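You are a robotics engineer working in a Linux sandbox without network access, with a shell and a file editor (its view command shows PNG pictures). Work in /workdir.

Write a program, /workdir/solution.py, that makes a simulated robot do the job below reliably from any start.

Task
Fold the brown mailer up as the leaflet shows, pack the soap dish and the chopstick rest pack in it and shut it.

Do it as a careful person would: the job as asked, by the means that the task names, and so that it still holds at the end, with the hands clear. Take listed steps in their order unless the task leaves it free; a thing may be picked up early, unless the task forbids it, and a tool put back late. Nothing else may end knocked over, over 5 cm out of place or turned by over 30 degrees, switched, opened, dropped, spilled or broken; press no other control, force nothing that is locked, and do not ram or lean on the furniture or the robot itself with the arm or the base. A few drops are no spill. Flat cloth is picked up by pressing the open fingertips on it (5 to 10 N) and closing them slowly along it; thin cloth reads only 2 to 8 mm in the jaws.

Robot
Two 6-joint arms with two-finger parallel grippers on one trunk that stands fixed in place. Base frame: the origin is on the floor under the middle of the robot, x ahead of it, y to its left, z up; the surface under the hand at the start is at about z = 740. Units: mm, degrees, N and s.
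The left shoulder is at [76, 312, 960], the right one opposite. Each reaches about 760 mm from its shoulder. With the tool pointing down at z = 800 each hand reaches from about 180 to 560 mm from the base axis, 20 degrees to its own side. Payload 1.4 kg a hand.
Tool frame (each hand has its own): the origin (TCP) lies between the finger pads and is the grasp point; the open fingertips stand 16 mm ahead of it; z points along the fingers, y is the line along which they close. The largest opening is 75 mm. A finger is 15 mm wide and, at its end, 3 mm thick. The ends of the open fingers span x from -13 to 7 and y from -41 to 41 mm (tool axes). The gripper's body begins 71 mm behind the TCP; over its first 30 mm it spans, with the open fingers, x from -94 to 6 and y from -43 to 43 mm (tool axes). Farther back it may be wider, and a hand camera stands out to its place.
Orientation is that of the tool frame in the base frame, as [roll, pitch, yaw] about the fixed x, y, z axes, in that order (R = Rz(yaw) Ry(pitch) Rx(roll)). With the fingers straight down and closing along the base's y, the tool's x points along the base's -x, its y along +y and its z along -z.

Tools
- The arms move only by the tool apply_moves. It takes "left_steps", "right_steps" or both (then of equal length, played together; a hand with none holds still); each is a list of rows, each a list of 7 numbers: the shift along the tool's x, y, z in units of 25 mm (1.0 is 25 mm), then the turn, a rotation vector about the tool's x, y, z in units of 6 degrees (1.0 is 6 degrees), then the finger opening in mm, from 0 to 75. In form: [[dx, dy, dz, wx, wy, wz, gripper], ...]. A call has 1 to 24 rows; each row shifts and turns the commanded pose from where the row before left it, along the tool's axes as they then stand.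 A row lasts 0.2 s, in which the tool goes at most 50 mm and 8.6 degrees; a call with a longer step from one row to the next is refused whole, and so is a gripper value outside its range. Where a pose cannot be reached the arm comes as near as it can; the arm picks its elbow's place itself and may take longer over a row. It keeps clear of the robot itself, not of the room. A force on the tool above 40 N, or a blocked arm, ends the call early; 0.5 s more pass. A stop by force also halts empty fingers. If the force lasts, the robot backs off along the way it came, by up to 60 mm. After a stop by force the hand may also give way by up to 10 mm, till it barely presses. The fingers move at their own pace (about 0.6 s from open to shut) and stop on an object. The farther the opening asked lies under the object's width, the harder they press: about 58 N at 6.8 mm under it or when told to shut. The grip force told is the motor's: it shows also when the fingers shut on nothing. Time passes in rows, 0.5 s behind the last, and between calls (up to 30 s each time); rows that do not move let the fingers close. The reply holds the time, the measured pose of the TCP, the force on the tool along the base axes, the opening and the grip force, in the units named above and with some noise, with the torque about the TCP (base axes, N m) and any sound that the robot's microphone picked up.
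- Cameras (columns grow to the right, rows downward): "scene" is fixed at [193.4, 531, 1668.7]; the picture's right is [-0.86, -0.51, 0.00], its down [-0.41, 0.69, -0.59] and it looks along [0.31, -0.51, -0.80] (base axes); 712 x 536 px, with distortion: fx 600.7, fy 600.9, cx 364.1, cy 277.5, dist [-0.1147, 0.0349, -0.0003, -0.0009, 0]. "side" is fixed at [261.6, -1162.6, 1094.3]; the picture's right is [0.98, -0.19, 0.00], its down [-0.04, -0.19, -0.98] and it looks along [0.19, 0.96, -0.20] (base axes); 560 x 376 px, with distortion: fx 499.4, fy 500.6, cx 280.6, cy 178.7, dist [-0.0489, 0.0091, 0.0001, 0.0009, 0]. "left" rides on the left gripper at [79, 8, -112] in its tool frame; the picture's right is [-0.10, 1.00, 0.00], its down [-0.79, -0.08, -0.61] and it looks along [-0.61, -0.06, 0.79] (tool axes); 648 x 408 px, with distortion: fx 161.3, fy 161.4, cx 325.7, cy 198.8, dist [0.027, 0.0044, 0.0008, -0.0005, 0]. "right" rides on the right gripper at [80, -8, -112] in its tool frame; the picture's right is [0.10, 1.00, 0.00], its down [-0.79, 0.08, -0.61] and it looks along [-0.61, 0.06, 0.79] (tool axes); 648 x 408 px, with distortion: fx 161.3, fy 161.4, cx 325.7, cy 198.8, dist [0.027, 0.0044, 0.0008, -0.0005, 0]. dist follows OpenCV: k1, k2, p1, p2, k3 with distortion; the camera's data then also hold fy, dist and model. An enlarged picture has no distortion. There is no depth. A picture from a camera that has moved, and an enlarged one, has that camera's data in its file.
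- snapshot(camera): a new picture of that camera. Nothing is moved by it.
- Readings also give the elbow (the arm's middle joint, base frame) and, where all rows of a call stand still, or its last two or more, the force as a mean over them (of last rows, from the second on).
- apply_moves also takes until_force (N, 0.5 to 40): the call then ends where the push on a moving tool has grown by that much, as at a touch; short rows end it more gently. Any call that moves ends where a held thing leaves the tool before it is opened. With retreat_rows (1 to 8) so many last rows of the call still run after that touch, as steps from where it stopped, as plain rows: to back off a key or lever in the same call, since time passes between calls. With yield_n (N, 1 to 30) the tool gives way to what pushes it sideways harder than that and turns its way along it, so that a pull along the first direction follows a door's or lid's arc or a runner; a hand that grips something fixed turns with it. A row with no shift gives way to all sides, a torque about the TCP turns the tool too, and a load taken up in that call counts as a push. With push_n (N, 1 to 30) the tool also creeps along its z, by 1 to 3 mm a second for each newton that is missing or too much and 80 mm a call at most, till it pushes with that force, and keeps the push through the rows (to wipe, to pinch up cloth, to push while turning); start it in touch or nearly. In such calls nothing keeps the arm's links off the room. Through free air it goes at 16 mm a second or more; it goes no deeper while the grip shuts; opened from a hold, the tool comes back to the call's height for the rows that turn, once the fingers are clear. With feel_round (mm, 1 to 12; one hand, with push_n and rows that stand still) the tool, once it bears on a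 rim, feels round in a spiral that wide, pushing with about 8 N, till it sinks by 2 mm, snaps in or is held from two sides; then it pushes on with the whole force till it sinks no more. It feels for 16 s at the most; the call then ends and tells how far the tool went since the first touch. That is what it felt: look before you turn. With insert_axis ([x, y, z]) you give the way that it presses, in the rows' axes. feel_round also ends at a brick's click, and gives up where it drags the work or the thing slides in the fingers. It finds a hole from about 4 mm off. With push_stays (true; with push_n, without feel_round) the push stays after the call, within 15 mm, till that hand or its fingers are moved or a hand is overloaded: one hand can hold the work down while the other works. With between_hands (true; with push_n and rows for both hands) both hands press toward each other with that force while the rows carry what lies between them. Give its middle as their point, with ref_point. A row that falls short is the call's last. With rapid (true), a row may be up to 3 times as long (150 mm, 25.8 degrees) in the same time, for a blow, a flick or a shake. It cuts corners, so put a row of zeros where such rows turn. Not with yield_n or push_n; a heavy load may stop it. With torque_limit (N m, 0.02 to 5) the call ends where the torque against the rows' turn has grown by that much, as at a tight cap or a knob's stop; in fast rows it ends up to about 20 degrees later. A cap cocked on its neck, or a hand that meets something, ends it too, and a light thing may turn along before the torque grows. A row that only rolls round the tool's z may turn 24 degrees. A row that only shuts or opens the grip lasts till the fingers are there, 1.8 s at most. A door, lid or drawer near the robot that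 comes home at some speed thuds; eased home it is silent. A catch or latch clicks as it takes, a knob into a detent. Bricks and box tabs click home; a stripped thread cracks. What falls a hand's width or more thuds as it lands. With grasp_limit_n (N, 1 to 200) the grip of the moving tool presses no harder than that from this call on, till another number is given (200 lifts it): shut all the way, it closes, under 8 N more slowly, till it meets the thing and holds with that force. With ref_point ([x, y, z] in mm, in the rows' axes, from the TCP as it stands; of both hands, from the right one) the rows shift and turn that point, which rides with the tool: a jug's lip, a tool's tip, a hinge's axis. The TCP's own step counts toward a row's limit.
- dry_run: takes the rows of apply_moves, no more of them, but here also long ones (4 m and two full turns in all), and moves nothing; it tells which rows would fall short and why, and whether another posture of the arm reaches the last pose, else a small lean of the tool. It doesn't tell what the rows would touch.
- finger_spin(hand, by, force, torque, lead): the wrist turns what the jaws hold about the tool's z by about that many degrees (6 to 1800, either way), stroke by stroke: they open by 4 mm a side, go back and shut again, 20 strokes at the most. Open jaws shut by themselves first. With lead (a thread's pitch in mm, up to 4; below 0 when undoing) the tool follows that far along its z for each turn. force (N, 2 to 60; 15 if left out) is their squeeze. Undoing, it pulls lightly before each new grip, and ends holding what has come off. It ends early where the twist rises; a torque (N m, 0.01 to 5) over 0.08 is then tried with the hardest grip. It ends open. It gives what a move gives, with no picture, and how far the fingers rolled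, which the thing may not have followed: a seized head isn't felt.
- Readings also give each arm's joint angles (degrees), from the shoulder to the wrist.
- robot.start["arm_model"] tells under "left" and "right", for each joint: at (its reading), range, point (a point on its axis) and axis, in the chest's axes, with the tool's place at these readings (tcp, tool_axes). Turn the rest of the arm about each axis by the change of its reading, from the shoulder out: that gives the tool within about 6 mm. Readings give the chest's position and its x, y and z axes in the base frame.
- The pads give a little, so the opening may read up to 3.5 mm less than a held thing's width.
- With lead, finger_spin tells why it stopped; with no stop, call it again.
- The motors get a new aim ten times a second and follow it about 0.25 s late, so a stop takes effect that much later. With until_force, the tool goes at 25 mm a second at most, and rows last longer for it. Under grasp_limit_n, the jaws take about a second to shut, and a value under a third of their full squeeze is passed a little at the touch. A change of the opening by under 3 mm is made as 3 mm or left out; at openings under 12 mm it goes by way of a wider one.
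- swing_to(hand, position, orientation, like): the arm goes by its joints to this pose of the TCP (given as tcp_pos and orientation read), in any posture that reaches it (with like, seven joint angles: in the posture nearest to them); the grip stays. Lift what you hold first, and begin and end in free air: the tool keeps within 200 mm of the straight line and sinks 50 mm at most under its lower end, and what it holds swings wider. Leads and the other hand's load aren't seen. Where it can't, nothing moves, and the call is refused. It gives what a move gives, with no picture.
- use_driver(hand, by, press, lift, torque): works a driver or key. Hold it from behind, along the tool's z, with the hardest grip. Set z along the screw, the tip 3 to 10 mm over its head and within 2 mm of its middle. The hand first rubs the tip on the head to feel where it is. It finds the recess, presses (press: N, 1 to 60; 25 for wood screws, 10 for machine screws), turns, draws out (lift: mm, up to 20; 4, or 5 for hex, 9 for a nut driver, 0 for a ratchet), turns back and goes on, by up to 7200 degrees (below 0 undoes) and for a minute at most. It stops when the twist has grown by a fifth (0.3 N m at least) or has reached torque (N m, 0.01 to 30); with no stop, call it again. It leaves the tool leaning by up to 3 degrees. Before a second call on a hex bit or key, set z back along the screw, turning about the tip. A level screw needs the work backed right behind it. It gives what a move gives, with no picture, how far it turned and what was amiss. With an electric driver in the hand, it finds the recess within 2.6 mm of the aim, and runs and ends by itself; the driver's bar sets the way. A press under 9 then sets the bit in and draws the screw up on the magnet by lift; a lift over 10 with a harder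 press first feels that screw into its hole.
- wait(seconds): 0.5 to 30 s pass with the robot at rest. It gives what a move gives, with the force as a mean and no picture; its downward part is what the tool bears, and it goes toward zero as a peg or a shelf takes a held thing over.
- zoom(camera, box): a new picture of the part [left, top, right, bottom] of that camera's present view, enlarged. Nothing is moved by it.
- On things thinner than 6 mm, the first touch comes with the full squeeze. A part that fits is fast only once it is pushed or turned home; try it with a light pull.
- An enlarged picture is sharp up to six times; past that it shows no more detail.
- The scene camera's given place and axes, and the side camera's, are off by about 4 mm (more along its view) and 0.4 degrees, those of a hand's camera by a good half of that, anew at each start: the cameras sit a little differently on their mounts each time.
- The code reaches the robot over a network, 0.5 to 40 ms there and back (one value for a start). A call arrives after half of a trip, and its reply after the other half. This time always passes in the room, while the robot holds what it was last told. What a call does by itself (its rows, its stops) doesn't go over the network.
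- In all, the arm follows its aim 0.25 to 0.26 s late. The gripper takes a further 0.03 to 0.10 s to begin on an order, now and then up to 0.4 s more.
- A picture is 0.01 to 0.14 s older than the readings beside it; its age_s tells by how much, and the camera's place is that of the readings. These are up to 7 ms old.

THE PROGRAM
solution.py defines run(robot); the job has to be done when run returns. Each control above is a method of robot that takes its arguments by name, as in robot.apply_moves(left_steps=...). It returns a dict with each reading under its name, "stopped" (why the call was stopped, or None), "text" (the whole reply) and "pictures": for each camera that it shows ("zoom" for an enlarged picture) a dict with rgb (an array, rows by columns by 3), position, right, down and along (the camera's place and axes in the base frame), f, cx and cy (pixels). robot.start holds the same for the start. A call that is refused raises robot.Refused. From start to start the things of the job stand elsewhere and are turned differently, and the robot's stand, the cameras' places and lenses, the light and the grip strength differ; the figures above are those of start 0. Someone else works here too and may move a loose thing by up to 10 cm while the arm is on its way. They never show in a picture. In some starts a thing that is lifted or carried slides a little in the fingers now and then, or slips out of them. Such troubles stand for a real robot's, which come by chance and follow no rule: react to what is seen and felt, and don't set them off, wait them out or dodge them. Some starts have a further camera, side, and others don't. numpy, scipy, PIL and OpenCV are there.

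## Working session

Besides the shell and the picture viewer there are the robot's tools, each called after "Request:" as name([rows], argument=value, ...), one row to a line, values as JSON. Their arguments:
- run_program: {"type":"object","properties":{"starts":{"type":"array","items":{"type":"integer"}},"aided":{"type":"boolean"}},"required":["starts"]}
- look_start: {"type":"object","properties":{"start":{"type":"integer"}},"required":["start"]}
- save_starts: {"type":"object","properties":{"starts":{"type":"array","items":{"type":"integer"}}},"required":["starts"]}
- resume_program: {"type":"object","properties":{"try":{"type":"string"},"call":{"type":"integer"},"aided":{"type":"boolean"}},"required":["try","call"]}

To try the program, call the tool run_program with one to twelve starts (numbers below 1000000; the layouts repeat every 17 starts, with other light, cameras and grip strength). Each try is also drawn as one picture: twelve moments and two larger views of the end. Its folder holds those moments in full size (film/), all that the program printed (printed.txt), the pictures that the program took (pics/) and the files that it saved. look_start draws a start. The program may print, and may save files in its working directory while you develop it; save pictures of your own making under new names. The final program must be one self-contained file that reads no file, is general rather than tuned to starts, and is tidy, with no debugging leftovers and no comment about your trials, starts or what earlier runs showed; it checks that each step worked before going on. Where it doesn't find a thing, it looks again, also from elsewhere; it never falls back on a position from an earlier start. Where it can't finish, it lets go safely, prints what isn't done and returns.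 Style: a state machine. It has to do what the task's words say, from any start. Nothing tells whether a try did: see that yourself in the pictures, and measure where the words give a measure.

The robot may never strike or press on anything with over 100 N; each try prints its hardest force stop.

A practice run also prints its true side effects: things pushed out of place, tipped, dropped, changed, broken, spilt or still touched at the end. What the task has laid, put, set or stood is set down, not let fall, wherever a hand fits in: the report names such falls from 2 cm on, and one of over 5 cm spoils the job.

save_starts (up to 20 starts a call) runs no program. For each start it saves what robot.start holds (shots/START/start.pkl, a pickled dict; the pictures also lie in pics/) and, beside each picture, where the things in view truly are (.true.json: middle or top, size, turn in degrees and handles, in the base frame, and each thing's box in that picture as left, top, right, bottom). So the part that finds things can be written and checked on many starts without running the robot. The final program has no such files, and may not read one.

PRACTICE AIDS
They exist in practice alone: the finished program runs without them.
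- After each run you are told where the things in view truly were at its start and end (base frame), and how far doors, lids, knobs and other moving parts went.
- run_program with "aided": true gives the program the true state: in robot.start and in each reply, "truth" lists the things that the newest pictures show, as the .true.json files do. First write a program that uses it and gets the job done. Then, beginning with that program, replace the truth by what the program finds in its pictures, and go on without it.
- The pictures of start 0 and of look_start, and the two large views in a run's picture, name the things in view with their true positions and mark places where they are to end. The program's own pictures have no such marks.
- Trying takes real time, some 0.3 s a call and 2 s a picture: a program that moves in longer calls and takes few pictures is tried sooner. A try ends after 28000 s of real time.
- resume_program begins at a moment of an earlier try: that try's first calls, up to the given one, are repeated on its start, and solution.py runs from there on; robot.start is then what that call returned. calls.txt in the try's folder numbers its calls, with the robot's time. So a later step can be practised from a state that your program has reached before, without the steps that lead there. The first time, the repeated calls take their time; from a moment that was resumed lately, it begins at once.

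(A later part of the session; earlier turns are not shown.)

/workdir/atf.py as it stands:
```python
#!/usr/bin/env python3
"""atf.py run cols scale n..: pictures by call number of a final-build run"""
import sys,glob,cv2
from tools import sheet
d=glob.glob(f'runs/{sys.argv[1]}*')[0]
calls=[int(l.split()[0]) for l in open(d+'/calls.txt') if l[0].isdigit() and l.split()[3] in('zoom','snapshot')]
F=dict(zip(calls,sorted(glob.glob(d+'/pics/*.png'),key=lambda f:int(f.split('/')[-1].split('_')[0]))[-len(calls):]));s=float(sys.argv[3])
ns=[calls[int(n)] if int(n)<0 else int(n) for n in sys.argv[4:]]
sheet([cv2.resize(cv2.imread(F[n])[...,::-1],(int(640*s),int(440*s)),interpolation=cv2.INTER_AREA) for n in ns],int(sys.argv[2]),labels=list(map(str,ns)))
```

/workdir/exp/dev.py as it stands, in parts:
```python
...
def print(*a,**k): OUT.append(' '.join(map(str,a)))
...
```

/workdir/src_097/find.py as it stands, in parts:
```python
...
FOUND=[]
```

View /workdir/pics/m.png

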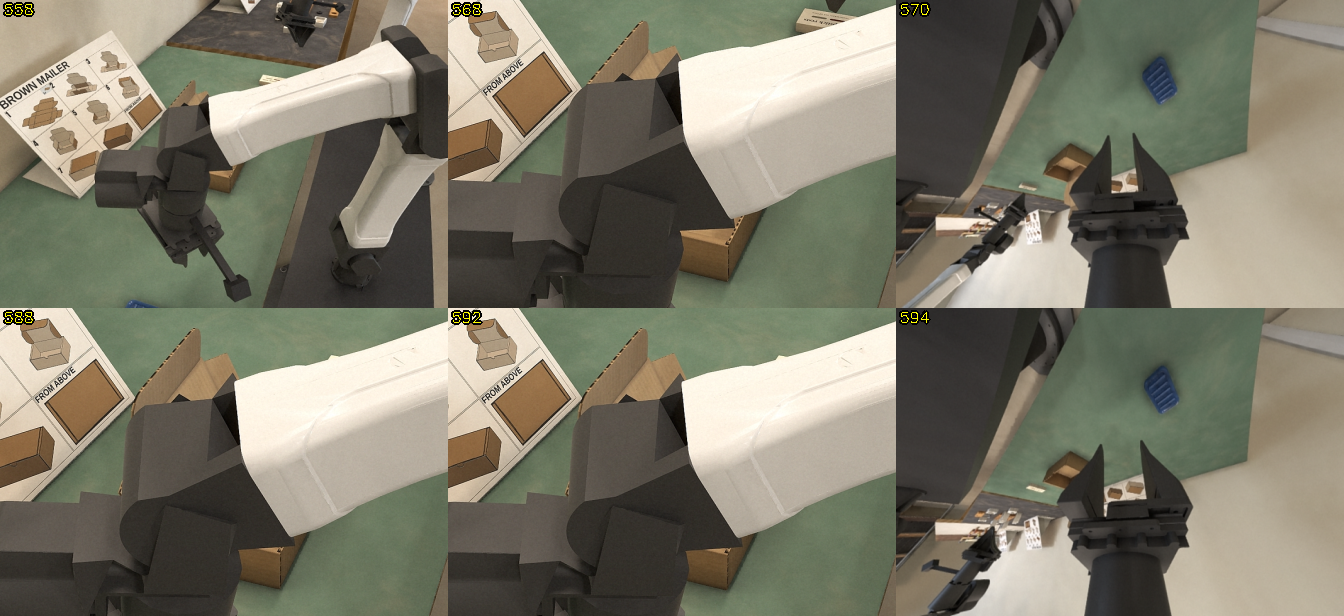

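```bash
cd /workdir && ./atf.py 098_start1018 3 0.7 560 572 574 598 596 612
```

```text
(no output)
```

View /workdir/pics/m.png

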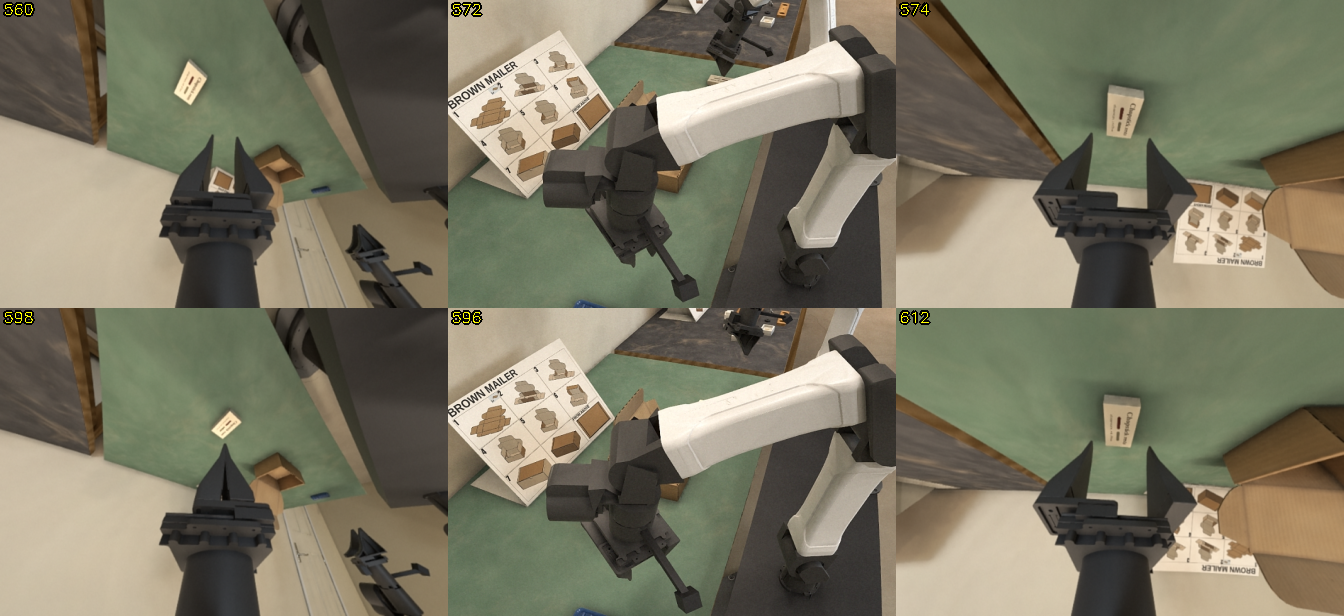

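```bash
cd /workdir && cmp solution.py runs/098_start1023/solution.py && echo "same as tried"; sed -n 1,30p solution.py; echo ...; grep -n "#" solution.py | cut -c1-170; echo; grep -n "print(\|open(\|imwrite\|\.load\|truth\|sleep" solution.py; python3 -m pyflakes solution.py 2>&1 | head
```

```text
same as tried
"""Fold a brown mailer from its flat blank, pack a soap dish and a chopstick rest pack in it, and shut it.

The job is a state machine (class Job) that follows the leaflet: front and back walls, ears, right side wall,
left side wall, then the items, the lid's flaps and the lid. After each step a model of the mailer is fitted
to new pictures, and what it shows decides the next state. Units are mm, degrees and N.
"""
import collections
import contextlib
import copy
import itertools
import math
import re

import cv2
import numpy as np
from scipy import ndimage, optimize
from scipy.spatial.transform import Rotation

HANDS = ("left", "right")
TABLE = 740.0
X, Y, Z = np.eye(3)


def vec(*a):
    return np.array(a, float)


def unit(v):
    v = np.asarray(v, float)
    return v / np.linalg.norm(v)
...
146:# ---- The mailer and the cameras ------------------------------------------------------------------
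148:# The mailer, in its own frame: x along its length, y toward the lid, z up from the table.
207:GREEN = vec(103, 121, 101)    # the table's colour
254:# ---- Fitting the mailer to pictures --------------------------------------------------------------
258:FLAT = [15, 15, 0.01, 0.01, 0.01, 5]    # how far the pose of a mailer that lies on the table may be off
259:LIT_CARD = (0.18, 0.29)                 # the card's tint in full light; in the shade it is deeper
603:# ---- Moving the arms -----------------------------------------------------------------------------
607:GIVE = np.degrees(1 / vec(80, 80, 80, 20, 20, 20))    # degrees that each joint yields to one N m
608:DRAG = vec(0.15, 0.45, 0.5, 0.3, 0.15, 0.25)          # degrees that each joint trails by friction
609:MIDDLE = vec(30, 40, 100, 50, 90, 0)                  # the joints' readings in the middle of the work
610:PLATE = ((-120, 160), (-430, 430), (785, 845))        # the extent of the robot's base plate
612:# Balls round the hand's camera, the wrist and the fingers' roots, from the fingertips.
938:# ---- Finding things ------------------------------------------------------------------------------
970:# For each item: its size, how its colour is rated (from -1 to 1), and the height from which it shows that colour.
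1080:# ---- Skills --------------------------------------------------------------------------------------
1082:FULL = 200.0                      # the grip limit that means none
1083:CENTRE = frame(None, (0, 60, 0))  # the middle of the flat blank
1119:        self.fast = {}         # the creases that are locked, with their angles
1120:        self.carrier = None    # the arm that holds an item
1121:        self.slips = 0         # how often in a row an edge has not come up; each time another squeeze is tried
1410:# ---- The state machine ---------------------------------------------------------------------------
1412:# How the lid may stand once it has been drawn down: shut, ajar, sprung open, or stopped by its wings.
1422:        self.locked = 0     # how many side walls are home
1423:        self.packed = {}    # the items that were seen well placed in the mailer, with their places in it

1874:            print(f"{state}: {trouble}")
1877:        print("The mailer is folded, packed and shut.")
1882:    print("Not done: " + ", ".join(steps[job.locked // 2 + len(job.packed) // 2:]))
python3.13: No module named pyflakes
```

```bash
cd /workdir && cat src/find.py | cut -c1-170
```

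```text
CELL = 4.0
MAP = np.stack(np.meshgrid(np.arange(-60, 1000, CELL), np.arange(-760, 760, CELL), indexing="ij"), -1)


def from_above(view, z):
    """The view laid on the level z, cell by cell of the map, and where it shows that level."""
    points = np.column_stack([MAP.reshape(-1, 2), np.full(MAP[..., 0].size, z)])
    px, ok = in_sight(view, points, 1)
    smooth = cv2.GaussianBlur(view.rgb.astype(np.float32), (0, 0), 0.8)
    return sample(smooth, px.reshape(MAP.shape)), ok.reshape(MAP.shape[:2])


def is_table(rgb):
    tint = chroma(rgb)
    return (tint[..., 0] < -0.07) & (tint[..., 1] > 0) & (rgb.mean(-1) > 20)


def card_or_table(rgb):
    tint = chroma(rgb)
    return 1.0 * ((tint[..., 0] > 0.06) & (tint[..., 1] > 0.2) & (tint.sum(-1) > 0.36) & (rgb.mean(-1) > 35)) - is_table(rgb)


def blueness(rgb):
    return -(chroma(rgb)[..., 1] + 0.06) / 0.2


def paleness(rgb):
    return 2.5 * np.log(rgb[..., 2] / GREEN[2] + 0.06) - 8 * np.linalg.norm(chroma(rgb) - (0.06, 0.13), axis=-1) + 0.7


# For each item: its size, how its colour is rated (from -1 to 1), and the height from which it shows that colour.
ITEMS = {"soap dish": (vec(94, 54, 18), blueness, 5), "chopstick rest pack": (vec(85, 48, 17), paleness, 17)}
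BLOCK = np.array([(a, b, c) for a in (-0.5, 0.5) for b in (-0.5, 0.5) for c in (0, 1)])


def best_place(votes, inside, size, yaws, allowed):
    """The pose on the table at which a shape covers the most votes and its surroundings the fewest."""
    cells = np.stack(np.meshgrid(*[np.arange(-size, size + 1, CELL)] * 2, indexing="ij"), -1)
    best = (-np.inf, None)
    for yaw in yaws:
        shape = inside(cells @ rot(Z, yaw)[:2, :2]).astype(np.float32)
        width = 2 * round(math.sqrt(shape.sum()) / 16 + 2) + 1
        pattern = 2 * shape - cv2.dilate(shape, cv2.getStructuringElement(cv2.MORPH_ELLIPSE, (width, width)))
        score = cv2.filter2D(votes, -1, pattern / np.abs(pattern).sum(), borderType=cv2.BORDER_CONSTANT)
        score[~allowed] = -np.inf
        at = np.unravel_index(np.argmax(score), score.shape)
        if score[at] > best[0]:
            best = (score[at], frame(rot(Z, yaw), (*MAP[at], TABLE)))
    return best


def vote(views, z, rating):
    """For each cell of the map, from 1 where the views show the thing to -1 where they show the table."""
    votes, count = np.zeros((2, *MAP.shape[:2]), np.float32)
    for view in views:
        rgb, seen = from_above(view, z)
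        seen &= np.linalg.norm(MAP - view.pose[:2, 3], axis=-1) < 2.2 * (view.pose[2, 3] - z)
        votes += seen * np.clip(rating(rgb), -1, 1)
        count += seen
    return votes / np.maximum(count, 1)


def find_blank(views):
    """The flat blank's rough pose."""
    allowed = (MAP[..., 0] > 180) & (MAP[..., 0] < 700)
    votes = vote(views, TABLE + CARD, card_or_table)
    return Mailer(best_place(votes, lambda uv: panel_at(uv) >= 0, 320, range(-180, 180, 3), allowed)[1])


def relocate(view, mailer):
    """The rough pose of a partly folded mailer that has been moved, from its silhouette."""
    votes, before = vote([view], TABLE, card_or_table), from_above(view, TABLE)[1]
    cover(view, mailer.hulls(), 0)
    shadow = (before & ~from_above(view, TABLE)[1]).astype(np.float32)
    centre = mailer.pose[:2, 3]
    allowed = np.linalg.norm(MAP - centre, axis=-1) < 200
    place = best_place(votes, lambda d: sample(shadow, ((d + centre - MAP[0, 0]) / CELL)[..., ::-1]) > 0.5,
                       400, range(-60, 61, 3), allowed)[1]
    return Mailer(place @ frame(rot(Z, mailer.yaw)), mailer.angles)


def find_margins(view, mailer):
    """Where the table begins, and where the free part of it ends at the leaflet (both along x)."""
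    cover(view, mailer.hulls(), 4)
    rgb, seen = from_above(view, TABLE)
    x, y = MAP[..., 0], MAP[..., 1]
    table = ndimage.binary_opening(is_table(rgb) & seen, np.ones((3, 3))) & (np.abs(y) < 560) & (x > 160)
    edge = np.percentile(np.where(table, x, 999).min(0)[table.any(0)], 15)
    upright = ndimage.binary_opening(~is_table(rgb) & seen, np.ones((23, 23)))
    return edge, np.where(upright & (np.abs(y) < 330) & (x > edge + 300), x, 900).min()


def outline_support(view, corners):
    """Along a body's outline in the view, in pixels: how far it ends the thing that is sought, how far it is in sight, and its length."""
    hull = cv2.convexHull(view.project(corners).astype(np.float32))[:, 0]
    sides = np.roll(hull, -1, 0) - hull
    lengths = np.linalg.norm(sides, axis=1, keepdims=True) + 1e-6
    px = hull + np.linspace(0.15, 0.85, 12)[:, None, None] * sides
    out = (1.5 + lengths.sum() / 200) * sides[:, ::-1] * (1, -1) / lengths
    free = sample(view.free, px + out) * np.all((px + out > 0) & (px + out < view.size), -1) * lengths[:, 0] / 12
    inside, outside = sample(view.thing, px - out), sample(view.thing, px + out)
    return np.sum(np.tanh(inside - outside) * np.clip(inside + 1, 0, 1) * free), free.sum(), lengths.sum()


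def find_item(views, name, mailer, edge, far):
    """The pose of an item that lies on the table or on a flat part of the mailer, or None."""
    def placed(x):
        return rough @ frame(rot(Z, x[2]), (x[0], x[1], 0))

    def support(x):
        return np.array([outline_support(view, apply(placed(x), corners)) for view in seeing] + [(0, 0, 0)]).T

    size, rating, lowest = ITEMS[name]
    corners = np.maximum(BLOCK * size, (-99, -99, lowest))
    hulls = mailer.hulls()
    flat = [i for i, hull in enumerate(hulls) if hull[:, 2].max() < TABLE + 10]
    for view in views:
        cover(view, [beyond(hull, TABLE + size[2] + 4) for hull in hulls], 1)
        view.thing = cv2.GaussianBlur(rating(cv2.GaussianBlur(view.rgb, (0, 0), 0.6)).astype(np.float32).clip(-2, 2), (0, 0), 0.9)
        view.free = (~view.covered).astype(np.float32)
    votes = ndimage.grey_closing(vote(views, TABLE + (lowest + size[2]) / 2, rating), 4)
    ahead, aside = MAP[..., 0], np.abs(MAP[..., 1])
    allowed = (ahead > edge) & (ahead < np.where(aside < 330, far - 45, 760)) & (aside < 640)
    allowed &= ndimage.uniform_filter(vote(views, TABLE, lambda rgb: 2 * np.abs(card_or_table(rgb)) - 1), 40) > -0.35
    found = [(0.75, None)]
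    for _ in range(3):
        score, rough = best_place(votes, lambda uv: np.all(np.abs(uv) < size[:2] / 2 + 2, -1), 72, range(0, 180, 6), allowed)
        if score < 0.2:
            break
        rough[2, 3] += CARD * (panel_at((inv(mailer.pose) @ rough)[:2, 3]) in flat)
        seeing = [view for view in views if in_sight(view, apply(rough, corners))[1].sum() >= 3]
        simplex = np.vstack([np.zeros(3), 3 * np.eye(3)])
        best = optimize.minimize(lambda x: -support(x)[0].sum(), simplex[0], method="Nelder-Mead",
                                 options={"initial_simplex": simplex, "xatol": 0.1, "fatol": 0.05}).x
        borne, shown, whole = support(best)
        found.append((np.max(borne / np.maximum(shown, 0.6 * whole).clip(50)) + max(score - 0.35, 0), placed(best)))
        FOUND.append(f'{score:.2f}/{found[-1][0]:.2f}'.replace('0.','.'))
        allowed &= np.linalg.norm(MAP - rough[:2, 3], axis=-1) > 60
    return max(found, key=lambda option: option[0])[1]
FOUND=[]
```

```bash
cd /workdir && grep -c "FOUND" solution.py; python3 -c "import solution; print(solution.run)"; for r in 1012 1013 1014 1015 1016 1017 1018 1019 1020 1021 1022 1023; do tail -1 runs/098_start$r/printed.txt; done | sort | uniq -c
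```

```text
0
<function run at 0x7f28d9f76160>
     12 The mailer is folded, packed and shut.
```

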